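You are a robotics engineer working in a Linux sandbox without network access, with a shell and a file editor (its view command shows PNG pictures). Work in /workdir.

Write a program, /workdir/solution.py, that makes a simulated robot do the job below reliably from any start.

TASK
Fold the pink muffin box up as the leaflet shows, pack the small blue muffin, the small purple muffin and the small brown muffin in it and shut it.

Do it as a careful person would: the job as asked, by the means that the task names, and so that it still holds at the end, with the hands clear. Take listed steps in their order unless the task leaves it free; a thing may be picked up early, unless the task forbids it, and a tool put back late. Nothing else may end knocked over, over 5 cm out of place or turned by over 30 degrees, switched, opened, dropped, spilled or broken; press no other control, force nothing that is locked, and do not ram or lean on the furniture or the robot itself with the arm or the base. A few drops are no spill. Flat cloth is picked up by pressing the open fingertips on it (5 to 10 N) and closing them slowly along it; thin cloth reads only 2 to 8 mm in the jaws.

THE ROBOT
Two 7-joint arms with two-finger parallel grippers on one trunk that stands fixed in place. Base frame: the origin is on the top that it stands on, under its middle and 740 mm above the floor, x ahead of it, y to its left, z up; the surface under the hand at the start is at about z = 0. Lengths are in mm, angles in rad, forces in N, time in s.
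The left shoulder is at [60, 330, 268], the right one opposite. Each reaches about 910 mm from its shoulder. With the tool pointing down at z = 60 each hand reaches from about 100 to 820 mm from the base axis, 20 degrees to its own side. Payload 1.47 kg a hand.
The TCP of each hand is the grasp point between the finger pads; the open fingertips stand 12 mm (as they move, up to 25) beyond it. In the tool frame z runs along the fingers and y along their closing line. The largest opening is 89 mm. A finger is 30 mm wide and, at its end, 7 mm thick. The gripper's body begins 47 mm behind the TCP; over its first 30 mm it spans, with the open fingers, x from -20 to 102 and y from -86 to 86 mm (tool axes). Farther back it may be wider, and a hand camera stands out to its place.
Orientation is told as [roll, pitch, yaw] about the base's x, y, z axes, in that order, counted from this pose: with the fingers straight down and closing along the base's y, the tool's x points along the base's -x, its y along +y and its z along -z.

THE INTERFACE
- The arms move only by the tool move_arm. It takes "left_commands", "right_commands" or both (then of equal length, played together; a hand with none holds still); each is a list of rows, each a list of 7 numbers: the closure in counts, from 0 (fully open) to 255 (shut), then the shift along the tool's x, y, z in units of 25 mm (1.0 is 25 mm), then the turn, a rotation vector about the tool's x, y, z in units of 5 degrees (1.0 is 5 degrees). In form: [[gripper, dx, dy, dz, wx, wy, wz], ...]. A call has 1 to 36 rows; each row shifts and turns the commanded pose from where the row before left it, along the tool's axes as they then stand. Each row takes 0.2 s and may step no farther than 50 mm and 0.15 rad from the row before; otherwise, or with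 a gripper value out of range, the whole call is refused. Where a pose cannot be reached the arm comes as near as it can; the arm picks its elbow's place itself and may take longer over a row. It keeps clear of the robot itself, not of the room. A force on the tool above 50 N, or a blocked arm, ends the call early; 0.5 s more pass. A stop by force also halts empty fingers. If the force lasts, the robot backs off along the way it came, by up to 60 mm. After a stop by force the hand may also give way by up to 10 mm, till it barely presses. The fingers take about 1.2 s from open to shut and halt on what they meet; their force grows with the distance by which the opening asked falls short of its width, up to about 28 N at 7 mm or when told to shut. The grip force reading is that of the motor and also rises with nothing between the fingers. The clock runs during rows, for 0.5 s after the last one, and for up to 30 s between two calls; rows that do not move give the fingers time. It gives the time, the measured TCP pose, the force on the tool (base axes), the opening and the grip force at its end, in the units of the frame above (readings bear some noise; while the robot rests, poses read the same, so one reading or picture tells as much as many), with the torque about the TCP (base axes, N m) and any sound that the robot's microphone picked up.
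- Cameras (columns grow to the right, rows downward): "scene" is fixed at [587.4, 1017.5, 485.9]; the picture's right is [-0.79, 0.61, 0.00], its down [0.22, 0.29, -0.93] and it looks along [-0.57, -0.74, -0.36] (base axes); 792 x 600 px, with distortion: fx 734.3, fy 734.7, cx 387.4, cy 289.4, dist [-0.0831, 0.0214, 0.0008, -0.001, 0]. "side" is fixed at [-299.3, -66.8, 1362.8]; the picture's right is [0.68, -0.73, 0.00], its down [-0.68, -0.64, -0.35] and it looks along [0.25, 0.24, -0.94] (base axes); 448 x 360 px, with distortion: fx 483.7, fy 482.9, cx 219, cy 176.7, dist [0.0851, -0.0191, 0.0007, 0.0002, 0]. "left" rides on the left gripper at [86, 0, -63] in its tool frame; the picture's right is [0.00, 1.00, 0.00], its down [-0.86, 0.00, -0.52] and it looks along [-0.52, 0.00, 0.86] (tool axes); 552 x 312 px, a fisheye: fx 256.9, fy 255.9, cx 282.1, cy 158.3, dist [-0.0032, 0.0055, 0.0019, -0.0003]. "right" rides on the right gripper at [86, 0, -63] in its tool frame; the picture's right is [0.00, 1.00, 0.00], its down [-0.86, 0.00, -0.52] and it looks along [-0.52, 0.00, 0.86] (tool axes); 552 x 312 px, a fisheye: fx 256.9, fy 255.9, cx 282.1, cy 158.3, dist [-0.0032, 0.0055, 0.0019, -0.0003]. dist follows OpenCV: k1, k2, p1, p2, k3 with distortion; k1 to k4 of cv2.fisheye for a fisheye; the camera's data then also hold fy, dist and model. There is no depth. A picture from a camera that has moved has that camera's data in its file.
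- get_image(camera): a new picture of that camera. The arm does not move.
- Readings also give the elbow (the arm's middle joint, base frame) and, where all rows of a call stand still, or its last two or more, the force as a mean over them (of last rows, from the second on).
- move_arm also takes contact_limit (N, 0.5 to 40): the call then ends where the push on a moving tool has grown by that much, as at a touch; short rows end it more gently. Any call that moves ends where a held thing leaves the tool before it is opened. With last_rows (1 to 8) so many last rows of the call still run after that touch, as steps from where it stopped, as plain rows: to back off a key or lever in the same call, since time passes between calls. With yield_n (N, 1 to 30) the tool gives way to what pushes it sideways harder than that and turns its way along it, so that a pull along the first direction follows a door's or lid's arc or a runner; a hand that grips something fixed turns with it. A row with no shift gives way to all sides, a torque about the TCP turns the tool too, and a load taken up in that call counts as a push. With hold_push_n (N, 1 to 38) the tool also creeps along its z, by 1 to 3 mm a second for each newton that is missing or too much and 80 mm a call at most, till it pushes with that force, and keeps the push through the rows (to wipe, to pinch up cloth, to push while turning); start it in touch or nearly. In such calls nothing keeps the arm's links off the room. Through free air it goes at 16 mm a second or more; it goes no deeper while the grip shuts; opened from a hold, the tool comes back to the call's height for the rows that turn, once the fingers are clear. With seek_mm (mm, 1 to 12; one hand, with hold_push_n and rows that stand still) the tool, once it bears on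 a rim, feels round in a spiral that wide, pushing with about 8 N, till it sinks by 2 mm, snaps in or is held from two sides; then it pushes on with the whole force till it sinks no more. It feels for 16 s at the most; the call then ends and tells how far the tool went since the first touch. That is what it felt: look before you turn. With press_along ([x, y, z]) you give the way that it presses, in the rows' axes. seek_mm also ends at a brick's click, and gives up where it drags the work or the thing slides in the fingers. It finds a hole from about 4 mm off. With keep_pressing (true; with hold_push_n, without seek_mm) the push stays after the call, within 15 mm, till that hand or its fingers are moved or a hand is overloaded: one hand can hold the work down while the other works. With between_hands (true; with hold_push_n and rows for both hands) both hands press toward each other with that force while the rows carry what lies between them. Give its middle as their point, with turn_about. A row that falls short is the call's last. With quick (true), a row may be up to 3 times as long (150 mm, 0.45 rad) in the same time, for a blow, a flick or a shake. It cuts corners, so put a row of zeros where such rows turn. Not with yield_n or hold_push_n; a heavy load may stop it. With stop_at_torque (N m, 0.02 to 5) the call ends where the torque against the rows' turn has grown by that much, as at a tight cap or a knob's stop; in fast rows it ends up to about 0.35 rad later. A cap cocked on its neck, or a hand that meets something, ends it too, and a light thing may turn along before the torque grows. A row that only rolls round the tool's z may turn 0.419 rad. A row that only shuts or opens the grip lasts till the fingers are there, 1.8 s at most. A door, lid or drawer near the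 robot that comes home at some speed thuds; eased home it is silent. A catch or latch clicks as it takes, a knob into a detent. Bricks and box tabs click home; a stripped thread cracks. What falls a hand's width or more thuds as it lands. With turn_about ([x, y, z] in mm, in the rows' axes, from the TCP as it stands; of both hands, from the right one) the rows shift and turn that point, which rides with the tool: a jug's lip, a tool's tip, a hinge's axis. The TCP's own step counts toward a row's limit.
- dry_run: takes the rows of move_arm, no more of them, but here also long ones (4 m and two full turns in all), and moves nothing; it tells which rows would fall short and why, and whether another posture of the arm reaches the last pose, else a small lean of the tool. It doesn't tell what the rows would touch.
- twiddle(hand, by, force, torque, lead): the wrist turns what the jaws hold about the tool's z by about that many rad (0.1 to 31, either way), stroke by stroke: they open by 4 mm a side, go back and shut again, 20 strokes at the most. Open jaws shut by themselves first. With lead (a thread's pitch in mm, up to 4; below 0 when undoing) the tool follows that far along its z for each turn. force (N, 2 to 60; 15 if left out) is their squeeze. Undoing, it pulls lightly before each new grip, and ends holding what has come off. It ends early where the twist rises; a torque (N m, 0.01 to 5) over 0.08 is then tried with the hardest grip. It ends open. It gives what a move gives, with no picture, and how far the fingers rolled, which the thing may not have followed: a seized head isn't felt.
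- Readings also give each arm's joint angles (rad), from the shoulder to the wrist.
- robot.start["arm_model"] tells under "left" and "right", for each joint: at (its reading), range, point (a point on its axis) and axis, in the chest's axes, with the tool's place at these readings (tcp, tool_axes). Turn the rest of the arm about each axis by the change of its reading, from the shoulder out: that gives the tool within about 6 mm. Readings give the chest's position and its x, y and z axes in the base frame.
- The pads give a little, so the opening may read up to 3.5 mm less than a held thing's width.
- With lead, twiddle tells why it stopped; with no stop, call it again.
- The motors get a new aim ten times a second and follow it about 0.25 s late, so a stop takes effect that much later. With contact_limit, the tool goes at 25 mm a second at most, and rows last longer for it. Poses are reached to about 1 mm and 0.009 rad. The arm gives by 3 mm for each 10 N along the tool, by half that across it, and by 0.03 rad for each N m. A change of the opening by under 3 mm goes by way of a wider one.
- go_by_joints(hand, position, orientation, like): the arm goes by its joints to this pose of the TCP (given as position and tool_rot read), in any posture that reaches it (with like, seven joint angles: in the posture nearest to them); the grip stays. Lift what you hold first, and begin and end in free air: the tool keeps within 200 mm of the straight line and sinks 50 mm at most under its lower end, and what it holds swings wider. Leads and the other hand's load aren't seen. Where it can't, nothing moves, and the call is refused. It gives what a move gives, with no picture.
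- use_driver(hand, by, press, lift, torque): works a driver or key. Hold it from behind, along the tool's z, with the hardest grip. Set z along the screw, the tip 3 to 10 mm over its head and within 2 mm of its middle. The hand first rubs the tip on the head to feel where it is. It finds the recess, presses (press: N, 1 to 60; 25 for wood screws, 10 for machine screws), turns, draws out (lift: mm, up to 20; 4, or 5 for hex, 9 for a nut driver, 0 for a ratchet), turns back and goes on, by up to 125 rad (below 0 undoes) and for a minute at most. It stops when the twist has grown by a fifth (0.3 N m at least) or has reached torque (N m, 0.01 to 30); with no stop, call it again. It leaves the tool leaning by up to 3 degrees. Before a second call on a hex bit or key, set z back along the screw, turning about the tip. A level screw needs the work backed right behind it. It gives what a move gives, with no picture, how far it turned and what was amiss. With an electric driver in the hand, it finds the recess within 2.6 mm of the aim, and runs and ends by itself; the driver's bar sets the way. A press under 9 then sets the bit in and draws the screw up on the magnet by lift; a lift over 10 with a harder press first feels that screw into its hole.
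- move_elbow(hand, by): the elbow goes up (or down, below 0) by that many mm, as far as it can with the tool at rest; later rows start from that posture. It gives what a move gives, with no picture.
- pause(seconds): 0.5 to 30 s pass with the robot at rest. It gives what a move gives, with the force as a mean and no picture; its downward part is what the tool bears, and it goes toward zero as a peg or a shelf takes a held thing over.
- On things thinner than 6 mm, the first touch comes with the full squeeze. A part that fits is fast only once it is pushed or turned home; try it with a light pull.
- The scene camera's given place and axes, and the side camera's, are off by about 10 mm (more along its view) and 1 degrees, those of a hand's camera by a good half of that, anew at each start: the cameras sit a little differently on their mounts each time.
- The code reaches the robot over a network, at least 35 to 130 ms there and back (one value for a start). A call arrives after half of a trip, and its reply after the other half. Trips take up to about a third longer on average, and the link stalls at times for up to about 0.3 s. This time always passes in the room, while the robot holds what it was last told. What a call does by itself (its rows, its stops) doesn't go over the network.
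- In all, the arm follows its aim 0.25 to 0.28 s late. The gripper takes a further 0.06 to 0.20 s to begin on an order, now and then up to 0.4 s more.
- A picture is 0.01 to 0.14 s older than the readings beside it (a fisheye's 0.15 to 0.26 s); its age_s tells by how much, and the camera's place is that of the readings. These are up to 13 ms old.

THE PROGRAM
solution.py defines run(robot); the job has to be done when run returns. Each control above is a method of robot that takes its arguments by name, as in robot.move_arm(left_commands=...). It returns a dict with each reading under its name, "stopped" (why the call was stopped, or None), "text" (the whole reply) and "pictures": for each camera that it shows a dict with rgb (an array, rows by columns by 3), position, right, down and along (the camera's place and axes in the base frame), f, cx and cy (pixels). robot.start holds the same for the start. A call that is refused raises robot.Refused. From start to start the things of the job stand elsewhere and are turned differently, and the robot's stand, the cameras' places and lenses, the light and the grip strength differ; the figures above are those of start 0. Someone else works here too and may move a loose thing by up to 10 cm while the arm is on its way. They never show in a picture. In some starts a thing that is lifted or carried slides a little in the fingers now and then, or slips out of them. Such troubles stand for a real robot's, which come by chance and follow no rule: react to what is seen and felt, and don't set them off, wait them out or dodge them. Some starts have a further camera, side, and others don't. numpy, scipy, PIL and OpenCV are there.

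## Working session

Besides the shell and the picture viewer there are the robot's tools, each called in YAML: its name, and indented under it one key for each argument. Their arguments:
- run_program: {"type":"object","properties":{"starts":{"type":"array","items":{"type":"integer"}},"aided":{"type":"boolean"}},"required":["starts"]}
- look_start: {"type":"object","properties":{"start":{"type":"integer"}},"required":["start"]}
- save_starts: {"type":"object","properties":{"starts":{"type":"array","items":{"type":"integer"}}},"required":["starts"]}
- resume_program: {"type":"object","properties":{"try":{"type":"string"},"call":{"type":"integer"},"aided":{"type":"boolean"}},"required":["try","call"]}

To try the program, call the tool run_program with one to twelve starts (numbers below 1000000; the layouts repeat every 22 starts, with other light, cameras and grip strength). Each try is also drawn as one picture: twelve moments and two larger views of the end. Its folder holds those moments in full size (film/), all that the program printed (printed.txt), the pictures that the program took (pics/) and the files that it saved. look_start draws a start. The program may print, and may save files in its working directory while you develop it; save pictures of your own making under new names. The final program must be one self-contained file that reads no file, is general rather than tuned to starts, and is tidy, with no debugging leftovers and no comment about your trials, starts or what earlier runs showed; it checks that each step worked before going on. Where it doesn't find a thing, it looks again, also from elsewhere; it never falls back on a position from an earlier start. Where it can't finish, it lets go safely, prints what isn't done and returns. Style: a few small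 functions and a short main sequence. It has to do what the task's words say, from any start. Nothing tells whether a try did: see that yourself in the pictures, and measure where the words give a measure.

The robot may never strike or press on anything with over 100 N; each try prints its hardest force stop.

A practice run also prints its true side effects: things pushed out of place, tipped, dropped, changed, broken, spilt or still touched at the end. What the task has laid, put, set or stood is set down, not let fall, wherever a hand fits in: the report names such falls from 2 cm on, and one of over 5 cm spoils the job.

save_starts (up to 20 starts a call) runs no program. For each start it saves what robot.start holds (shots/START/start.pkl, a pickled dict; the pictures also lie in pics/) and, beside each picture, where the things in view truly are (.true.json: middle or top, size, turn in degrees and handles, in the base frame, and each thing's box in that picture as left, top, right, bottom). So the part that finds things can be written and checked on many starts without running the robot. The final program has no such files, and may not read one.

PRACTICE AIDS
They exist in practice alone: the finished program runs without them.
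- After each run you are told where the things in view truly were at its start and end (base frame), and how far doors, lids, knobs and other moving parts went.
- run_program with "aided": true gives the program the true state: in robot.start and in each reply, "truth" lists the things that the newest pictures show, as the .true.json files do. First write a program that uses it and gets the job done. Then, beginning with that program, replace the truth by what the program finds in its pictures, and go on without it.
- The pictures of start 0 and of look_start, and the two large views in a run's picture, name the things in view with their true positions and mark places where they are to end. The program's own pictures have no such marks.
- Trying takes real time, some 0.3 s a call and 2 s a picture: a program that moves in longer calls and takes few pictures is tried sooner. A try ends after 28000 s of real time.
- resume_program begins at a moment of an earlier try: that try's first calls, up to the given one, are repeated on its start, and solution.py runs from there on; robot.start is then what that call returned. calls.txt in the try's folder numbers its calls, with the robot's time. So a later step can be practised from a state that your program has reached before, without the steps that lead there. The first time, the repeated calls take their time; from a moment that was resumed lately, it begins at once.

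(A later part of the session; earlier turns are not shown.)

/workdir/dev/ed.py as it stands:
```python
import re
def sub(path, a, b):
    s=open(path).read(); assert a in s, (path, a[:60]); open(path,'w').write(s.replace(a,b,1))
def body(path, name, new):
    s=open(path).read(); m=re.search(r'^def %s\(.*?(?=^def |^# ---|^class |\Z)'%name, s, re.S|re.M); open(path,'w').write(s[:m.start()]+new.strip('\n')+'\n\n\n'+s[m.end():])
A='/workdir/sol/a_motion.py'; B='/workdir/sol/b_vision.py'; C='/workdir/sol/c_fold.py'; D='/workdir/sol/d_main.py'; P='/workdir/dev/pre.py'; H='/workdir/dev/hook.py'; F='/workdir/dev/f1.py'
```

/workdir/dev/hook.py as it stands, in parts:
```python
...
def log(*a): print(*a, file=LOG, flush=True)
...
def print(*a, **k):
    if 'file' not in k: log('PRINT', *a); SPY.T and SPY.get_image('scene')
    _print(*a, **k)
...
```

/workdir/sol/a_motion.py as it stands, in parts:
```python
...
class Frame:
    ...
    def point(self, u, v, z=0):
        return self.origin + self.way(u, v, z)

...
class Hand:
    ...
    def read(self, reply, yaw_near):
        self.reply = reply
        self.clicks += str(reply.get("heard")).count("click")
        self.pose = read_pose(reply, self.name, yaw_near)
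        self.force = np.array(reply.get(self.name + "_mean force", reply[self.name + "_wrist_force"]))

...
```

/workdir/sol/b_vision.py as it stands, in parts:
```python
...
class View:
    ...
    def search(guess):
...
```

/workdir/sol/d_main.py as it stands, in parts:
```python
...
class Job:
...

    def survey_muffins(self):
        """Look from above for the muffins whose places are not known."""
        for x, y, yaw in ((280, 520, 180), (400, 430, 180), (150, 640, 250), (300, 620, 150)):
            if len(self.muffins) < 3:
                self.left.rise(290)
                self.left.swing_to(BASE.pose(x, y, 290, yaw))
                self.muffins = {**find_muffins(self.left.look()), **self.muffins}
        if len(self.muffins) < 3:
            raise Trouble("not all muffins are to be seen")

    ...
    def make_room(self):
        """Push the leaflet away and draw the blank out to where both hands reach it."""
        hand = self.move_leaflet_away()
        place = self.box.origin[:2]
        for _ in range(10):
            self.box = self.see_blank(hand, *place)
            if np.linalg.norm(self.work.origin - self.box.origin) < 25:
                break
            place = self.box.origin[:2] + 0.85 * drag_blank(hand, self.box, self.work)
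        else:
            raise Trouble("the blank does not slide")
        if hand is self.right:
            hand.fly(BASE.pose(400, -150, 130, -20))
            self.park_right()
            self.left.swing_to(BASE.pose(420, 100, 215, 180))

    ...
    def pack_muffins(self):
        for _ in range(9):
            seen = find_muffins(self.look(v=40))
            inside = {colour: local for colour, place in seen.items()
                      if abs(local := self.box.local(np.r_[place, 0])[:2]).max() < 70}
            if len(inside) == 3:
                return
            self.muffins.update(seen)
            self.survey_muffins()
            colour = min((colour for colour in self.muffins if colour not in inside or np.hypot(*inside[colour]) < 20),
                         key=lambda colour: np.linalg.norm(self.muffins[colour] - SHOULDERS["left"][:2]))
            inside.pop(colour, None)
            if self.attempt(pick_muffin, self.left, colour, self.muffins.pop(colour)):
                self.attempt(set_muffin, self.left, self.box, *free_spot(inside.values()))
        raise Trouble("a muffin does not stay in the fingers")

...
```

```bash
cd /workdir; cat > /tmp/e.py <<'E'
import sys; sys.path.insert(0,'/workdir/dev')
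from ed import *
sub(D,"self.work.origin - self.box.origin) < 25","self.work.origin - self.box.origin) < 20")
sub(D,"def survey_muffins(self):","def survey_muffins(self, *first):")
sub(D,"for x, y, yaw in ((280, 520, 180)","for x, y, yaw in (*first, (280, 520, 180)")
sub(D,"""            self.muffins.update(seen)
            self.survey_muffins()""","""            self.muffins.update(seen)
            self.survey_muffins((*self.box.point(0, 60)[:2], 270))""")
E
python3 /tmp/e.py; dev/mk; cat > dev/rep.py <<'E'
"""python3 dev/rep.py RUN [-v]: what went other than planned in each try"""
import sys, glob, re
for d in sorted(glob.glob('/workdir/runs/%s*' % sys.argv[1])):
    try: L = open(d + '/log.txt').read().split('\n')
    except OSError: print(d[14:], 'no log:', open(d + '/printed.txt').read()[-600:]); continue
    print('==', d[14:], next((l for l in L if l.startswith('END')), 'NO END'))
    last = ''
    for l in L:
        if l.startswith('#'): last = l
        if re.search(r'PRINT|SEE!|REFUSED|passed its|blocked|thud|None' + ('|SEE|CAL|MUF|LEAF' if '-v' in sys.argv else ''), l) or re.search(r'muffin.*LEFT', l) or re.search(r'GAP (-|\d |1[0-3])', l): print('  ', last[:24] if not l.startswith('#') else '', l[:170])
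    t = open(d + '/printed.txt').read()
    if 'Traceback' in t or 'Error' in t: print(t[-800:])
E
```

```text
(no output)
```

run_program:
  starts: [0,5]
  aided: true

```text
start 0: the program ran to its end; ended at 39 s after 25 calls; force stops 0; side effects: none; picture: runs/053_start0/film.png
truly, at the start (base frame, mm): pink muffin box middle [194.0, 155.0, 2.0], turned 176.0 degrees; small blue muffin middle [206.0, 473.0, 21.0], turned -111.0 degrees; pink muffin box inside top [194.0, 153.0, 3.0], turned 176.0 degrees; small purple muffin middle [121.0, 497.0, 21.0], turned -41.0 degrees; small brown muffin middle [42.0, 537.0, 21.0], turned 29.0 degrees; box leaflet middle [417.0, 121.0, 133.0], turned -92.0 degrees; pink muffin box left back ear middle [289.0, 41.0, 2.0], turned to 0.0 degrees (shut 90.0, open 0.0); pink muffin box left side middle [296.0, 148.0, 2.0], turned to -0.0 degrees (shut 90.0, open 0.0); pink muffin box left lid wing middle [271.0, -64.0, 2.0], turned to 0.0 degrees (shut 90.0, open 0.0); pink muffin box back wall middle [187.0, 48.0, 2.0], turned to -0.0 degrees (shut 90.0, open 0.0); pink muffin box left front ear middle [303.0, 255.0, 2.0], turned to -0.0 degrees (shut 90.0, open 0.0); pink muffin box lid middle [180.0, -54.0, 2.0], turned to 0.0 degrees (shut 90.0, open 0.0); folded blue t-shirt middle [292.0, 871.0, 31.0], turned -89.0 degrees; long platter middle [123.0, 501.0, 6.0], turned 69.0 degrees; folded navy t-shirt middle [295.0, 875.0, 10.0], turned -91.0 degrees; pink muffin box front wall middle [202.0, 262.0, 2.0], turned to -0.0 degrees (shut 90.0, open 0.0)
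truly, at the end (base frame, mm): pink muffin box middle [194.0, 155.0, 2.0], turned 176.0 degrees; small blue muffin middle [206.0, 473.0, 21.0], turned -111.0 degrees; pink muffin box inside top [194.0, 153.0, 3.0], turned 176.0 degrees; small purple muffin middle [121.0, 497.0, 21.0], turned -41.0 degrees; small brown muffin middle [42.0, 537.0, 21.0], turned 29.0 degrees; pink muffin box left side middle [296.0, 148.0, 2.0], turned to -0.0 degrees (shut 90.0, open 0.0); pink muffin box back wall middle [187.0, 48.0, 2.0], turned to -0.0 degrees (shut 90.0, open 0.0); pink muffin box right side middle [92.0, 162.0, 2.0], turned to -0.0 degrees (shut 90.0, open 0.0); pink muffin box front wall middle [202.0, 262.0, 2.0], turned to -0.0 degrees (shut 90.0, open 0.0); pink muffin box wall top middle [204.0, 291.0, 2.0], turned to -0.0 degrees (shut 90.0, open 0.0); pink muffin box left back ear middle [289.0, 41.0, 2.0], turned to 0.0 degrees (shut 90.0, open 0.0); pink muffin box right back ear middle [85.0, 55.0, 2.0], turned to 0.0 degrees (shut 90.0, open 0.0); pink muffin box left front ear middle [303.0, 255.0, 2.0], turned to -0.0 degrees (shut 90.0, open 0.0); pink muffin box right front ear middle [100.0, 269.0, 2.0], turned to -0.0 degrees (shut 90.0, open 0.0); pink muffin box inner wall middle [205.0, 319.0, 2.0], turned to 0.0 degrees (shut 90.0, open 0.0); pink muffin box lid middle [180.0, -54.0, 2.0], turned to 0.0 degrees (shut 90.0, open 0.0)
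truly, parts that move: pink muffin box left back ear turns from 90 (shut) to 0 (open) degrees: 0 at the start, 0 to 0 on the way, 0 at the end; pink muffin box left side turns from 90 (shut) to 0 (open) degrees: -0 at the start, -0 to -0 on the way, -0 at the end; pink muffin box left lid wing turns from 90 (shut) to 0 (open) degrees: 0 at the start, 0 to 0 on the way, 0 at the end; pink muffin box back wall turns from 90 (shut) to 0 (open) degrees: -0 at the start, -0 to -0 on the way, -0 at the end; pink muffin box left front ear turns from 90 (shut) to 0 (open) degrees: -0 at the start, -0 to -0 on the way, -0 at the end; pink muffin box lid turns from 90 (shut) to 0 (open) degrees: 0 at the start, 0 to 0 on the way, 0 at the end; pink muffin box front wall turns from 90 (shut) to 0 (open) degrees: -0 at the start, -0 to -0 on the way, -0 at the end; pink muffin box inner wall turns from 90 (shut) to 0 (open) degrees: 0 at the start, 0 to 0 on the way, 0 at the end
Stopped: the right hand cannot reach its place. Not done: make room, calibrate camera, fold sides, fold ears, fold front, fold lid flaps, raise back wall, pack muffins, shut lid, put leaflet back

start 5: the program ran to its end; ended at 54 s after 22 calls; force stops 0; side effects: none; picture: runs/053_start5/film.png
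truly, at the start (base frame, mm): pink muffin box middle [133.0, -162.0, 2.0], turned 178.0 degrees; small blue muffin middle [69.0, 122.0, 21.0], turned 97.0 degrees; pink muffin box inside top [133.0, -163.0, 3.0], turned 178.0 degrees; small purple muffin middle [156.0, 140.0, 21.0], turned 167.0 degrees; small brown muffin middle [244.0, 142.0, 21.0], turned -123.0 degrees; box leaflet middle [411.0, -202.0, 133.0], turned -91.0 degrees; pink muffin box left side middle [235.0, -164.0, 2.0], turned to -0.0 degrees (shut 90.0, open 0.0); pink muffin box left front ear middle [238.0, -57.0, 2.0], turned to -0.0 degrees (shut 90.0, open 0.0); pink muffin box left back ear middle [232.0, -271.0, 2.0], turned to 0.0 degrees (shut 90.0, open 0.0); pink muffin box front wall middle [136.0, -54.0, 2.0], turned to -0.0 degrees (shut 90.0, open 0.0); pink muffin box wall top middle [137.0, -25.0, 2.0], turned to -0.0 degrees (shut 90.0, open 0.0); pink muffin box back wall middle [130.0, -269.0, 2.0], turned to -0.0 degrees (shut 90.0, open 0.0); long platter middle [156.0, 136.0, 6.0], turned -83.0 degrees; pink muffin box left lid wing middle [219.0, -376.0, 2.0], turned to 0.0 degrees (shut 90.0, open 0.0); pink muffin box inner wall middle [138.0, 3.0, 2.0], turned to 0.0 degrees (shut 90.0, open 0.0); folded blue t-shirt middle [292.0, 571.0, 31.0], turned -89.0 degrees
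truly, at the end (base frame, mm): pink muffin box middle [133.0, -162.0, 2.0], turned 178.0 degrees; small blue muffin middle [69.0, 122.0, 21.0], turned 97.0 degrees; pink muffin box inside top [133.0, -163.0, 3.0], turned 178.0 degrees; small purple muffin middle [156.0, 140.0, 21.0], turned 167.0 degrees; small brown muffin middle [244.0, 142.0, 21.0], turned -123.0 degrees; box leaflet middle [580.0, -200.0, 133.0], turned -90.0 degrees; pink muffin box left side middle [235.0, -164.0, 2.0], turned to -0.0 degrees (shut 90.0, open 0.0); pink muffin box left back ear middle [232.0, -271.0, 2.0], turned to 0.0 degrees (shut 90.0, open 0.0); pink muffin box left front ear middle [238.0, -57.0, 2.0], turned to -0.0 degrees (shut 90.0, open 0.0); pink muffin box left lid wing middle [219.0, -376.0, 2.0], turned to 0.0 degrees (shut 90.0, open 0.0); pink muffin box back wall middle [130.0, -269.0, 2.0], turned to -0.0 degrees (shut 90.0, open 0.0); pink muffin box front wall middle [136.0, -54.0, 2.0], turned to -0.0 degrees (shut 90.0, open 0.0); pink muffin box wall top middle [137.0, -25.0, 2.0], turned to -0.0 degrees (shut 90.0, open 0.0); pink muffin box lid middle [127.0, -371.0, 2.0], turned to 0.0 degrees (shut 90.0, open 0.0); pink muffin box inner wall middle [138.0, 3.0, 2.0], turned to 0.0 degrees (shut 90.0, open 0.0); pink muffin box lid flap middle [125.0, -468.0, 2.0], turned to 0.0 degrees (shut 90.0, open 0.0)
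truly, parts that move: pink muffin box left side turns from 90 (shut) to 0 (open) degrees: -0 at the start, -0 to -0 on the way, -0 at the end; pink muffin box left front ear turns from 90 (shut) to 0 (open) degrees: -0 at the start, -0 to -0 on the way, -0 at the end; pink muffin box left back ear turns from 90 (shut) to 0 (open) degrees: 0 at the start, 0 to 0 on the way, 0 at the end; pink muffin box front wall turns from 90 (shut) to 0 (open) degrees: -0 at the start, -0 to -0 on the way, -0 at the end; pink muffin box wall top turns from 90 (shut) to 0 (open) degrees: -0 at the start, -0 to -0 on the way, -0 at the end; pink muffin box back wall turns from 90 (shut) to 0 (open) degrees: -0 at the start, -0 to -0 on the way, -0 at the end; pink muffin box left lid wing turns from 90 (shut) to 0 (open) degrees: 0 at the start, 0 to 0 on the way, 0 at the end; pink muffin box inner wall turns from 90 (shut) to 0 (open) degrees: 0 at the start, 0 to 0 on the way, 0 at the end
Stopped: the left hand cannot reach its place. Not done: make room, calibrate camera, fold sides, fold ears, fold front, fold lid flaps, raise back wall, pack muffins, shut lid, put leaflet back
```

```bash
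cd /workdir; cut -c1-200 runs/053_start0/log.txt; tail -16 runs/053_start5/log.txt | cut -c1-200; head -30 runs/052_start5/log.txt | cut -c1-150
```

```text
#1 rise R[387.9 52.7 290.5] w89 | B(194,155 y-4.0) leaf(417,121 y-92) bl(206,473,21) br(42,537,21) pu(121,497,21)
#2 rise L[ 68.3 729.8 290.1] w89 |
#3 swing_to L[280.4 520.3 291.1] w0 |
#4 survey_muffins pic left |
  MUF {'blue': array([-1.7,  7.2]), 'purple': array([-2.3,  6.1])}
#5 rise L[280.7 520.6 301.8] w0 |
#6 swing_to L[400.1 430.5 288.7] w0 |
#7 go_by_joints joints left [-35. -25. 15. 126. 6. 78. -23.] -> [-16. -24. -0. 127. -0. 78. -16.] |
#8 survey_muffins pic left |
  MUF {'blue': array([-2.5, 10.1]), 'brown': array([-1.2,  5.8])}
#9 find_things R[279.9 54.2 289. ] w0 |
#10 find_things pic right |
  LEAF [414.  115.5 -91.5]
  SEE [192.1 152.8  -4.1] err [-1.9 -2.2 -0.1] q1.00 
#11 push_leaflet R[273.2 116.2 19.4] w80 |
#12 push_leaflet R[469.4 118.5 21.5] w80 | leaf(572,124 y-90)
#13 push_leaflet R[477.6 119.2 20.4] w80 row 4: TOUCH | leaf(583,125 y-90)
#14 push_leaflet R[399.9 115.8 111.5] w80 |
#15 see_leaflet R[473. 119.3 288.1] w70 | right hand out of reach, approached as far as the arm can: row 3 (row 3: the arm is stretched; short by 12.0 mm and 0.017 rad)
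#16 see_leaflet pic right |
  LEAF [581. 118. -90.]
#17 see_blank R[234.7 93.5 197. ] w0 |
#18 go_by_joints joints right [ 35. 13. 21. 105. 20. 81. -130.] -> [ 44. 12. 11. 105. 22. 81. -131.] |
#19 see_blank pic right |
  SEE! [194.5 152.   -4.3] err [ 0.5 -3.  -0.3] q1.00 {'near side': '8/-0'}
  GAP -7 [ 80.9 258.  267.8  48. ] [ 97.8 232.4 240.8   0. ] row 6
#20 touch_down R[192.9 151. 129.3] w53 | right hand out of reach, approached as far as the arm can: row 6 (row 6: the arm would meet the other arm; short by 11.0 mm and 0.07 rad)
PRINT Stopped: the right hand cannot reach its place. Not done: make room, calibrate camera, fold sides, fold ears, fold front, fold lid flaps, raise back wall, pack muffins, shut lid, put leaflet bac
#21 print pic scene |
  GAP 13 [ 80.9 258.  267.8  48. ] [129.2 222.3 256.4   0. ] row 0
#22 let_go R[193.2 151. 132.1] w67 |
  GAP 12 [ 80.9 258.  267.8  48. ] [126.9 222.1 254.4   0. ] row 0
#23 rise R[193.1 151.2 134.3] w67 | right hand out of reach, approached as far as the arm can: row 1 (row 1: the arm would meet the other arm; short by 8.0 mm and 0.0 rad)
  GAP 12 [ 80.9 258.  267.8  48. ] [128.8 222.2 258.8   0. ] row 0
#24 let_go L[399.8 430.5 288.5] w0 |
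  GAP 12 [ 80.9 258.  267.8  48. ] [128.8 222.4 258.7   0. ] row 0
#25 rise L[399.5 430.3 298.5] w0 |
END 38.7
#9 hand_for R[ 399.6 -542.6 289.7] w0 |
#10 swing_to L[321. 100.8 289.7] w0 |
#11 push_leaflet L[ 276. -204.8 23.7] w80 |
#12 push_leaflet L[ 470.9 -205.4 21.6] w80 | leaf(573,-200 y-90)
#13 push_leaflet L[ 476.1 -205.7 21.9] w80 row 3: TOUCH | leaf(580,-200 y-90)
#14 push_leaflet L[ 399.7 -205. 107.4] w80 |
#15 see_leaflet L[ 448.8 -200.7 223.4] w73 | left hand out of reach, approached as far as the arm can: row 2 (row 2: the arm is stretched; short by 13.0 mm and 0.017 rad)
PRINT Stopped: the left hand cannot reach its place. Not done: make room, calibrate camera, fold sides, fold ears, fold front, fold lid flaps, raise back wall, pack muffins, shut lid, put leaflet back
#16 print pic scene |
#17 let_go R[ 399. -543.6 289.7] w0 |
#18 rise R[ 399.1 -543.5 299.7] w0 |
#19 let_go L[ 453.2 -201.8 47.7] w70 |
#20 let_go L[ 460.1 -202. 27.3] w71 |
#21 let_go L[ 460.6 -202. 30.2] w80 |
#22 rise L[ 461.9 -202.1 131.4] w80 |
END 53.7
{'pull': True, 'lid_only': False, 'wing': 174, 'flap': 118, 'pinch': (7, 0, 0)}
#1 rise L[477.8 242. 291.4] w89 | B(133,-162 y-2.0) leaf(411,-202 y-91) bl(69,122,21) br(244,142,21) pu(156,140,21)
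#2 rise R[ 361.7 -149.3 315.4] w89 |
#3 push_leaflet R[ 299. -149.4 288.9] w33 |
#4 push_leaflet pic right |
#5 push_leaflet R[ 280.3 -148.6 289.4] w0 |
#6 push_leaflet pic right |
#7 push_leaflet R[ 402.6 -538.3 290.4] w0 |
#8 swing_to L[313.6 100.5 289.8] w0 |
#9 push_leaflet L[ 272.6 -202.5 21. ] w80 |
#10 push_leaflet L[ 469.8 -202.7 20.2] w80 F[-2 1 2] | leaf(572,-199 y-90)
#11 push_leaflet L[ 500.7 -202.4 19. ] w80 row 7: TOUCH | leaf(606,-198 y-90)
#12 push_leaflet L[ 402. -200.6 111. ] w80 F[0 1 2] |
#13 see L[ 231.8 -172.5 213.5] w0 |
#14 go_by_joints joints left [132. 31. -75. 99. 31. 75. 50.] -> [ 70. 12. 1. 101. -1. 68. 72.] |
#15 see pic left |
#16 touch_down L[ 162.9 -116.7 6.8] w70 |
#17 touch_down L[ 165.8 -116.4 2.9] w70 row 7: TOUCH |
#18 slide_blank L[ 166.2 -116.1 2.7] w70 F[0 1 4] |
#19 slide_blank L[309. -95.5 2.6] w70 F[1 1 5] row 31: TOUCH | B(209,-150 y-8.0)
#20 slide_blank L[308.9 -96.2 2.6] w72 F[-2 4 10] |
#21 slide_blank L[317. -95.8 2.8] w70 F[1 0 3] row 4: TOUCH | B(217,-150 y-9.0)
#22 slide_blank L[317. -96.1 2.7] w71 F[-2 1 7] |
#23 slide_blank L[326.9 -94.9 2.8] w70 F[0 1 6] row 4: TOUCH | B(224,-149 y-9.0)
#24 slide_blank L[326.9 -95.4 2.4] w71 F[ 1 2 11] |
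#25 slide_blank L[329.2 -94.7 2.8] w70 F[1 1 3] row 3: TOUCH | B(227,-149 y-9.0)
#26 slide_blank L[329.3 -95.1 2.5] w71 F[0 2 8] |
#27 slide_blank L[361.5 -92.2 2.8] w70 F[2 1 3] row 9: TOUCH | B(254,-146 y-11.0)
#28 slide_blank L[358.6 -93.2 22.9] w70 | B(253,-146 y-11.0)
#29 see L[ 381.7 -169.1 215.1] w0 |
```

```bash
cd /workdir && ls && wc -l sol/*.py && cat sol/a_motion.py
```

```text
__pycache__
dev
pics
runs
shots
sol
solution.py
start0
v
  252 sol/a_motion.py
  233 sol/b_vision.py
  430 sol/c_fold.py
  248 sol/d_main.py
 1163 total
"""Folds the pink muffin box, packs the three muffins in it and shuts it.

Lengths are in mm, angles in degrees, forces in N.
A hand's pose is an array: x, y, z of the TCP, yaw, lean toward x, lean toward y, opening.
The box's frame lies in the middle of its floor; v runs to the front wall and u across.
"""
import re
from contextlib import suppress

import cv2
import numpy as np
from scipy.ndimage import map_coordinates
from scipy.optimize import least_squares
from scipy.spatial.transform import Rotation

UP = np.array([0.0, 0.0, 1.0])
TOOL_DOWN = np.diag([-1.0, 1.0, -1.0])
WIDEST = 88.9
SHOULDERS = {"left": np.array([60, 330, 268]), "right": np.array([60, -330, 268])}


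class Trouble(Exception):
    """A step did not work."""


# ---------------------------------------------------------------- geometry

def unit(angle):
    return np.array([np.cos(np.radians(angle)), np.sin(np.radians(angle))])


def normal(vector):
    return vector / np.linalg.norm(vector)


def turned(*vector):
    return Rotation.from_rotvec(vector, degrees=True).as_matrix()


def tool_axes(pose):
    return turned(-pose[5], pose[4], 0) @ turned(0, 0, pose[3]) @ TOOL_DOWN


def tip_reach(opening):
    """How far the fingertips stand beyond the TCP."""
    return np.sqrt(55 ** 2 - (opening / 2 - 9) ** 2) - 29.7


def fingertips(pose):
    return pose[:3] + tool_axes(pose)[:, 2] * tip_reach(pose[6])


def shifted(pose, by, opening=None):
    return np.r_[pose[:3] + by, pose[3:6], pose[6] if opening is None else opening]


def read_pose(reply, name, yaw_near):
    axes = Rotation.from_euler("xyz", reply[name + "_tool_rot"]).as_matrix()
    slant = np.hypot(*axes[:2, 2])
    lean = axes[:2, 2] * np.degrees(np.arctan2(slant, axes[2, 2])) / max(slant, 1e-9)
    spin = turned(lean[1], -lean[0], 0) @ axes
    yaw = np.degrees(np.arctan2(spin[1, 0], spin[0, 0]))
    yaw += 360 * round((yaw_near - yaw) / 360)
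    return np.r_[reply[name + "_position"], yaw, lean, np.clip(reply[name + "_grip_width"], 0, WIDEST)]


class Frame:
    """A place on the table. The yaws of hands count from hand_yaw."""

    def __init__(self, x, y, yaw=0.0, hand_yaw=None):
        self.origin, self.yaw, self.axes = np.array([x, y, 0.0]), yaw, turned(0, 0, yaw)
        self.hand_yaw = yaw if hand_yaw is None else hand_yaw

    def way(self, u, v, z=0):
        return self.axes @ np.array([u, v, z], float)

    def point(self, u, v, z=0):
        return self.origin + self.way(u, v, z)

    def local(self, point):
        return self.axes.T @ (point - self.origin)

    def part(self, u, v, turn=0):
        return Frame(*self.point(u, v)[:2], self.yaw + turn, self.hand_yaw)

    def pose(self, u, v, z, yaw, lean=(0, 0), opening=0, edge=0):
        """The pose with the fingertips at (u, v, z); edge picks a point along their closing line, toward +u."""
        pose = np.r_[0, 0, 0, self.hand_yaw + yaw, self.way(*lean)[:2], opening]
        axes = tool_axes(pose)
        across = edge * np.sign(axes[:, 1] @ self.axes[:, 0])
        pose[:3] = self.point(u, v, z) - axes @ [0, across, tip_reach(opening)]
        return pose


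BASE = Frame(0, 0)


# ------------------------------------------------------------------ motion

def trace(start, goals, step, turn):
    path = []
    for goal in goals:
        change = goal - start
        count = np.ceil(max(np.linalg.norm(change[:3]) / step, np.linalg.norm(change[3:6]) / turn, 1))
        path += [start + change * (i + 1) / count for i in range(int(count))]
        start = goal
    return path


def rows_along(start, path):
    rows = []
    for pose in path:
        back = tool_axes(start).T
        spin = Rotation.from_matrix(back @ tool_axes(pose)).as_rotvec(degrees=True)
        closure = np.clip(255 * (1 - pose[6] / WIDEST), 0, 255)
        rows.append(np.r_[closure, back @ (pose[:3] - start[:3]) / 25, spin / 5].tolist())
        start = pose
    return rows


class Hand:
    """One arm. aim is the pose that it is told to hold, pose the one that it reads."""

    def __init__(self, robot, name):
        self.robot, self.name, self.mount, self.clicks = robot, name, np.zeros(6), 0
        x, y, _ = robot.start[name + "_position"] - SHOULDERS[name]
        roll = 180 + np.degrees(robot.start[name + "_joint angles"][6])
        self.read(robot.start, np.degrees(np.arctan2(y, x)) + (roll if name == "left" else -roll))
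        self.aim, self.unsure = self.pose, True

    def read(self, reply, yaw_near):
        self.reply = reply
        self.clicks += str(reply.get("heard")).count("click")
        self.pose = read_pose(reply, self.name, yaw_near)
        self.force = np.array(reply.get(self.name + "_mean force", reply[self.name + "_wrist_force"]))

    def give(self, force):
        """How far the TCP yields to a force; each joint is a spring (N mm per rad)."""
        tcp, shoulder, elbow = self.pose[:3], SHOULDERS[self.name], np.array(self.reply[self.name + "_elbow"])
        level = normal(np.cross(UP, tcp - shoulder))
        wrist = tcp + np.cross(level, 76 * tool_axes(self.pose)[:, 2]) - 247 * tool_axes(self.pose)[:, 2]
        joints = ((shoulder, UP, 1.5e6), (shoulder, level, 1.5e6), (shoulder, elbow - shoulder, 1e6),
                  (elbow, level, 1e6), (wrist, wrist - elbow, 1e6), (wrist, level, 0.8e6))
        levers = np.array([np.cross(normal(axis), tcp - point) / np.sqrt(spring) for point, axis, spring in joints])
        return levers.T @ levers @ force + 0.04 * force

    def play(self, path, options):
        """Run one call and keep track of the aim. Returns the number of rows that ran."""
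        reply = self.robot.move_arm(**{self.name + "_commands": rows_along(self.aim, path)}, **options)
        row = re.search(r"row (\d+)", reply["stopped"] or "")
        count = min(int(row.group(1)), len(path)) if row else len(path)
        self.aim = path[count - 1].copy()
        self.read(reply, self.aim[3])
        if reply["stopped"] or "hold_push_n" in options:
            self.aim[:3] = self.pose[:3] - self.give(self.force)
            if reply["stopped"]:
                self.aim[3:6] = self.pose[3:6]
            self.unsure = True
        elif np.linalg.norm(self.force) < 2:
            self.aim[:6] += (self.pose - self.aim)[:6] * (0.9 if self.unsure else 0.5)
            self.unsure = False
        return count

    def move(self, *goals, step=45, turn=8, rest=0, **options):
        """Go through the poses. Returns whether a contact_limit ended the move."""
        path = trace(self.aim, goals, step, turn) + [goals[-1]] * rest
        while path:
            path = path[self.play(path[:36], options):]
            stopped = self.reply["stopped"] or ""
            if "as much as was asked" in stopped:
                return True
            if stopped and "left the tool" not in stopped:
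                raise Trouble(f"the {self.name} hand was {stopped}")
            if "out of reach" in self.reply["text"] and np.linalg.norm((self.pose - self.aim)[:3]) > 8:
                raise Trouble(f"the {self.name} hand cannot reach its place")
            if stopped:
                path = trace(self.aim, path or goals[-1:], step, turn)
        return False

    def fly(self, *goals):
        """Go fast through free air."""
        self.move(*goals, step=75, turn=15, rest=1, quick=True)

    def swing_to(self, goal):
        """Go round the arm's own base, at a distance from it."""
        base = SHOULDERS[self.name][:2]
        ends = [pose[:2] - base for pose in (self.aim, goal)]
        radii, bearings = np.linalg.norm(ends, axis=1), [np.degrees(np.arctan2(y, x)) for x, y in ends]
        count = int(abs(bearings[1] - bearings[0]) / 12) + 1
        path = np.linspace(self.aim, goal, count + 1)
        for pose, radius, bearing in zip(path, np.linspace(*radii, count + 1), np.linspace(*bearings, count + 1)):
            pose[:2] = base + radius * unit(bearing)
        self.move(*path[1:], step=48, turn=8)

    def straighten(self):
        """The elbow wanders sideways with time; bring it back over the line from shoulder to hand."""
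        if abs(self.reply[self.name + "_joint angles"][2]) < 0.25 or fingertips(self.pose)[2] < 100:
            return
        x, y, _ = self.pose[:3] - SHOULDERS[self.name]
        bearing, sign = np.degrees(np.arctan2(y, x)), 1 if self.name == "left" else -1
        like = np.radians([-sign * bearing, -10, 0, 130, 0, 60, sign * (self.pose[3] - bearing) - 180])
        try:
            self.read(self.robot.go_by_joints(hand=self.name, position=self.pose[:3].tolist(), like=like.tolist(),
                                              orientation=list(self.reply[self.name + "_tool_rot"])), self.pose[3])
        except self.robot.Refused:
            return
        self.aim, self.unsure = np.r_[self.pose[:6], self.aim[6]], True

    def look(self):
        self.straighten()
        return View(self.robot.get_image(camera=self.name)["pictures"][self.name], self.mount)

    def feel(self, *goals, limit=3, step=2.5):
        return self.move(*goals, step=step, contact_limit=limit)

    def press(self, way, force):
        """From a touch, lean on the work with this force. Returns whether it bears it."""
        self.move(shifted(self.aim, self.give(force * way + self.force) + 0.5 * way), step=3, rest=1)
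        return -self.force @ way > 0.3 * force

    def push(self, way, force, *goals, step=40, rest=3, **options):
        along = tool_axes(self.aim).T @ normal(way)
        self.move(*(goals or [self.aim]), step=step, rest=rest, hold_push_n=force,
                  press_along=along.tolist(), **options)

    def rise(self, height=100):
        """Lift the fingertips straight up to this height."""
        gain = max(height - fingertips(self.pose)[2], 10)
        self.move(shifted(self.aim, 10 * UP), shifted(self.aim, gain * UP), step=25)

    def touch_down(self, frame, u, v, yaw, lean=(0, 0), opening=0, z=3):
        """Come down on a face that lies at this height."""
        low = z + 14 * np.sin(np.radians(np.hypot(*lean)))
        self.move(*[frame.pose(u, v, height, yaw, lean, opening) for height in (100, low + 4)])
        if not self.feel(frame.pose(u, v, low - 6, yaw, lean, opening), step=1.2):
            raise Trouble(f"the {self.name} hand found nothing to rest on")

    def hold_down(self, frame, u, v, yaw, force, brace=(0, 0), **place):
        """Press the work on the table until this hand moves again, braced against a push to come."""
        self.touch_down(frame, u, v, yaw, **place)
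        self.press(-UP, force)
        self.push(-UP, force, shifted(self.aim, frame.way(*brace)), step=2, keep_pressing=True)
        if self.force[2] < 0.5 * force:
            raise Trouble(f"the {self.name} hand does not bear on the box")


    def let_go(self):
        """Set down what the fingers carry, open them and rise."""
        if self.pose[6] > max(self.aim[6] + 2, 40):
            self.feel(shifted(self.aim, (8 - fingertips(self.pose)[2]) * UP), step=5)
        self.move(shifted(self.aim, 0, opening=min(self.pose[6] + 14, 80) if self.pose[6] > 1.5 else 0), rest=2)
        self.rise(130)
```

```bash
cd /workdir && cat sol/d_main.py
```

```text
# ----------------------------------------------------------------- the job

EARS = {f"{side} {end} ear": 91 for side in SIDES for end in ("front", "back")}
FRONT = {"front wall": 89, "wall top": 89, "inner wall": 91, "far side": 90, "near side": 90}
SPRUNG = {"back wall": 50, "lid": 50}
SHUT = {"back wall": 88, "lid": 93, "flap": 86}


class Job:
    """The hands, and what they have seen and done so far."""

    def __init__(self, robot):
        self.left, self.right = Hand(robot, "left"), Hand(robot, "right")
        self.folded, self.muffins = dict.fromkeys(CREASES, 0), {}
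        self.box = self.blank_home = self.work = self.leaflet_home = None

    def attempt(self, action, *arguments):
        """Whether the action ran to its end; if not, the hands get clear."""
        try:
            action(*arguments)
            return True
        except Trouble as trouble:
            print("Again:", trouble)
            self.right.let_go()
            self.left.let_go()
            return False

    # ---- looking

    def survey_muffins(self, *first):
        """Look from above for the muffins whose places are not known."""
        for x, y, yaw in (*first, (280, 520, 180), (400, 430, 180), (150, 640, 250), (300, 620, 150)):
            if len(self.muffins) < 3:
                self.left.rise(290)
                self.left.swing_to(BASE.pose(x, y, 290, yaw))
                self.muffins = {**find_muffins(self.left.look()), **self.muffins}
        if len(self.muffins) < 3:
            raise Trouble("not all muffins are to be seen")

    def see_leaflet(self, hand, near):
        guesses = [(near.origin[0] + x, near.origin[1] + y, near.yaw) for x in (-50, 30) for y in (-130, 0, 130)]
        for y in (0, 70, -70):
            hand.fly(BASE.pose(max(near.origin[0] - 25, 280), near.origin[1] + y, 300, 0, (15, 0), 70))
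            leaflet = find_leaflet(hand.look(), guesses)
            if leaflet:
                return leaflet
        raise Trouble("the leaflet is not to be seen")

    def see_blank(self, hand, x, y):
        pose = (BASE.pose(max(x + 85, 235), max(y - 60, -170), 215, 180) if hand is self.left
                else BASE.pose(max(x + 45, 235), y - 60, 205, 0, (30, 0)))
        for shift in ([0, 0, 0], [0, 60, 85], [60, 0, 85]):
            hand.fly(shifted(pose, shift))
            if blank := find_blank(hand.look()):
                return blank
        raise Trouble("the blank is not to be seen")

    def park_right(self):
        right = self.right
        if right.aim[0] < 330:
            right.fly(BASE.pose(340, right.aim[1] - 50, 120, right.aim[3]))
        y = np.interp(self.work.origin[1], (-135, -10), (-435, -252))
        right.fly(BASE.pose(430, y, 105, np.clip(right.aim[3], -200, -45)))
        right.straighten()

    def look(self, *outcomes, v=-40):
        """Find the box as it was or with one of the outcomes. Only a view along it shows how the wings stand."""
        x, y, _ = self.box.point(0, v)
        over = BASE.pose(max(x + 85, 235), max(y, -170), 215, 180)
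        poses = [over, self.box.pose(0, v - 10, 215, 270), shifted(over, 85 * UP)]
        guesses = [np.r_[self.box.state[:3], list({**self.folded, **outcome}.values())] for outcome in ({}, *outcomes)]
        self.park_right()
        fits = []
        for pose in poses[1:] if v < -150 else poses:
            self.left.fly(pose)
            view = self.left.look()
            state, share = fit_box([view], guesses)
            fits.append((share, state, view))
            if share > 0.85:
                break
        share, state, view = max(fits, key=lambda fit: fit[0])
        if share < 0.55:
            raise Trouble("the box cannot be made out")
        self.box = Box(state)
        return view

    # ---- steps

    def find_things(self):
        self.right.rise(290)
        self.survey_muffins()
        self.work = Frame(335, np.clip(min(y for _, y in self.muffins.values()) - 420, -135, -10))
        for y in (self.right.aim[1], 100, -150):
            self.right.move(BASE.pose(280, y, 290, 0, (25, 0)), rest=2)
            view = self.right.look()
            self.leaflet_home = find_leaflet(view, [(x, y, 0) for x in (230, 330) for y in (-240, -80, 80, 240)])
            self.box = self.blank_home = find_blank(view)
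            if self.leaflet_home and self.box:
                return
        raise Trouble("the blank or the leaflet is not to be seen")

    def hand_for(self, y):
        """The hand whose base lies farther from this place; the other one gets out of its way."""
        if y > -50:
            return self.right
        self.right.fly(BASE.pose(400, -540, 290, -45))
        self.left.swing_to(BASE.pose(320, 100, 290, 0))
        return self.left

    def move_leaflet_away(self):
        leaflet = self.leaflet_home
        hand = self.hand_for(leaflet.origin[1])
        for _ in range(3):
            self.attempt(push_leaflet, hand, leaflet)
            leaflet = self.see_leaflet(hand, Frame(505, leaflet.origin[1]))
            if min(leaflet.point(0, v)[0] for v in (-210, 210)) > 475:
                return hand
        raise Trouble("the leaflet does not make room")

    def make_room(self):
        """Push the leaflet away and draw the blank out to where both hands reach it."""
        hand = self.move_leaflet_away()
        place = self.box.origin[:2]
        for _ in range(10):
            self.box = self.see_blank(hand, *place)
            if np.linalg.norm(self.work.origin - self.box.origin) < 20:
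                break
            place = self.box.origin[:2] + 0.85 * drag_blank(hand, self.box, self.work)
        else:
            raise Trouble("the blank does not slide")
        if hand is self.right:
            hand.fly(BASE.pose(400, -150, 130, -20))
            self.park_right()
            self.left.swing_to(BASE.pose(420, 100, 215, 180))

    def calibrate_camera(self):
        self.park_right()
        for _ in range(3):
            views = []
            for u, v, yaw in ((0, 130, 270), (-10, -45, 90), (85, -60, 180)):
                self.left.fly(self.box.pose(u, v, 215, yaw))
                views.append(self.left.look())
            self.box = find_blank(views[-1]) or self.box
            numbers, share = calibrate(views, self.box.state[:3])
            self.box = Box(np.r_[numbers[:3], FLAT])
            if share > 0.85:
                return
        raise Trouble("the pictures of the blank do not agree")

    def fold(self, action, result, *arguments, v=-40, slack=18, misses=()):
        """Repeat the action until the creases are seen to stand at the angles of the result."""
        for _ in range(4):
            self.attempt(action, self.left, self.right, self.box, *arguments)
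            self.look(result, *misses, v=v)
            if all(self.box.angles[crease] > angle - slack for crease, angle in result.items()):
                self.folded.update(result)
                return
        raise Trouble("these creases do not stay folded: " + ", ".join(result))

    def carry(self, x, y, v=-40):
        goal = Frame(x, y)
        for _ in range(4):
            if np.linalg.norm(goal.origin - self.box.origin) < 12 and abs(self.box.yaw) < 4:
                return
            if self.attempt(carry, self.left, self.box, goal):
                self.box = Box(np.r_[x, y, 0, self.box.state[3:]])
            self.look(v=v)
        raise Trouble("the box does not follow the hand")

    def fold_sides(self):
        for name in SIDES:
            self.fold(fold_side, {name + " side": 86, name + " front ear": -36, name + " back ear": -36}, name)
            if name == "far":
                self.carry(*self.work.origin[:2])

    def fold_ears(self):
        self.fold(fold_ears, EARS, v=-20, slack=30)

    def fold_front(self):
        halfway = [{"inner wall": 90}, {"front wall": 35, "inner wall": 90}, {"front wall": 60, "wall top": 30, "inner wall": 100}]
        self.fold(fold_front, FRONT, v=0, slack=12, misses=halfway)

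    def fold_lid_flaps(self):
        y = min(228, min(y for _, y in self.muffins.values()) - 155)
        self.carry(335, y, v=-120)
        self.fold(fold_wing, {"far wing": 90}, "far", v=-185, slack=7)
        self.carry(np.clip(200 + np.sqrt(max(235 ** 2 - (y + 120) ** 2, 0)), 335, 405), y, v=-120)
        self.fold(fold_wing, {"near wing": 90}, "near", v=-185, slack=7)
        self.fold(fold_flap, {"flap": 70}, v=-120, slack=15)

    def raise_back_wall(self):
        self.fold(raise_back_wall, {"back wall": 35}, v=40, slack=12)

    def pack_muffins(self):
        for _ in range(9):
            seen = find_muffins(self.look(v=40))
            inside = {colour: local for colour, place in seen.items()
                      if abs(local := self.box.local(np.r_[place, 0])[:2]).max() < 70}
            if len(inside) == 3:
                return
            self.muffins.update(seen)
            self.survey_muffins((*self.box.point(0, 60)[:2], 270))
            colour = min((colour for colour in self.muffins if colour not in inside or np.hypot(*inside[colour]) < 20),
                         key=lambda colour: np.linalg.norm(self.muffins[colour] - SHOULDERS["left"][:2]))
            inside.pop(colour, None)
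            if self.attempt(pick_muffin, self.left, colour, self.muffins.pop(colour)):
                self.attempt(set_muffin, self.left, self.box, *free_spot(inside.values()))
        raise Trouble("a muffin does not stay in the fingers")

    def shut_lid(self):
        self.fold(shut_lid, SHUT, v=0, slack=9, misses=[SPRUNG])

    def put_leaflet_back(self):
        home = self.leaflet_home
        push_box(self.left, self.box, min(home.point(0, v)[0] for v in (-210, 210)) - 18, self.blank_home.origin[1])
        self.box = Box(np.r_[self.left.pose[:2] - (109, 0), self.box.state[2:]])
        self.look(SPRUNG, v=0)
        if self.box.angles["lid"] < 84:
            print("The lid has come open again.")
        hand = self.left if home.origin[1] > -50 else self.right
        if hand is self.right:
            self.left.fly(BASE.pose(330, 330, 300, 180))
        leaflet = Frame(505, home.origin[1])
        for _ in range(4):
            leaflet = self.see_leaflet(hand, leaflet)
            if np.linalg.norm(leaflet.point(96, 0) - home.point(96, 0)) < 30 and abs(leaflet.yaw - home.yaw) < 20:
                return
            if self.attempt(pull_leaflet, hand, leaflet, home):
                leaflet = home
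        raise Trouble("the leaflet does not come back to its place")


def run(robot):
    job = Job(robot)
    steps = [job.find_things, job.make_room, job.calibrate_camera, job.fold_sides, job.fold_ears, job.fold_front,
             job.fold_lid_flaps, job.raise_back_wall, job.pack_muffins, job.shut_lid, job.put_leaflet_back]
    try:
        while steps:
            steps[0]()
            steps.pop(0)
        print("The box is folded, packed and shut.")
    except (Trouble, robot.Refused) as trouble:
        print(f"Stopped: {trouble}. Not done:", ", ".join(step.__name__.replace("_", " ") for step in steps))
        for hand in (job.right, job.left):
            with suppress(Trouble, robot.Refused):
                hand.let_go()
```

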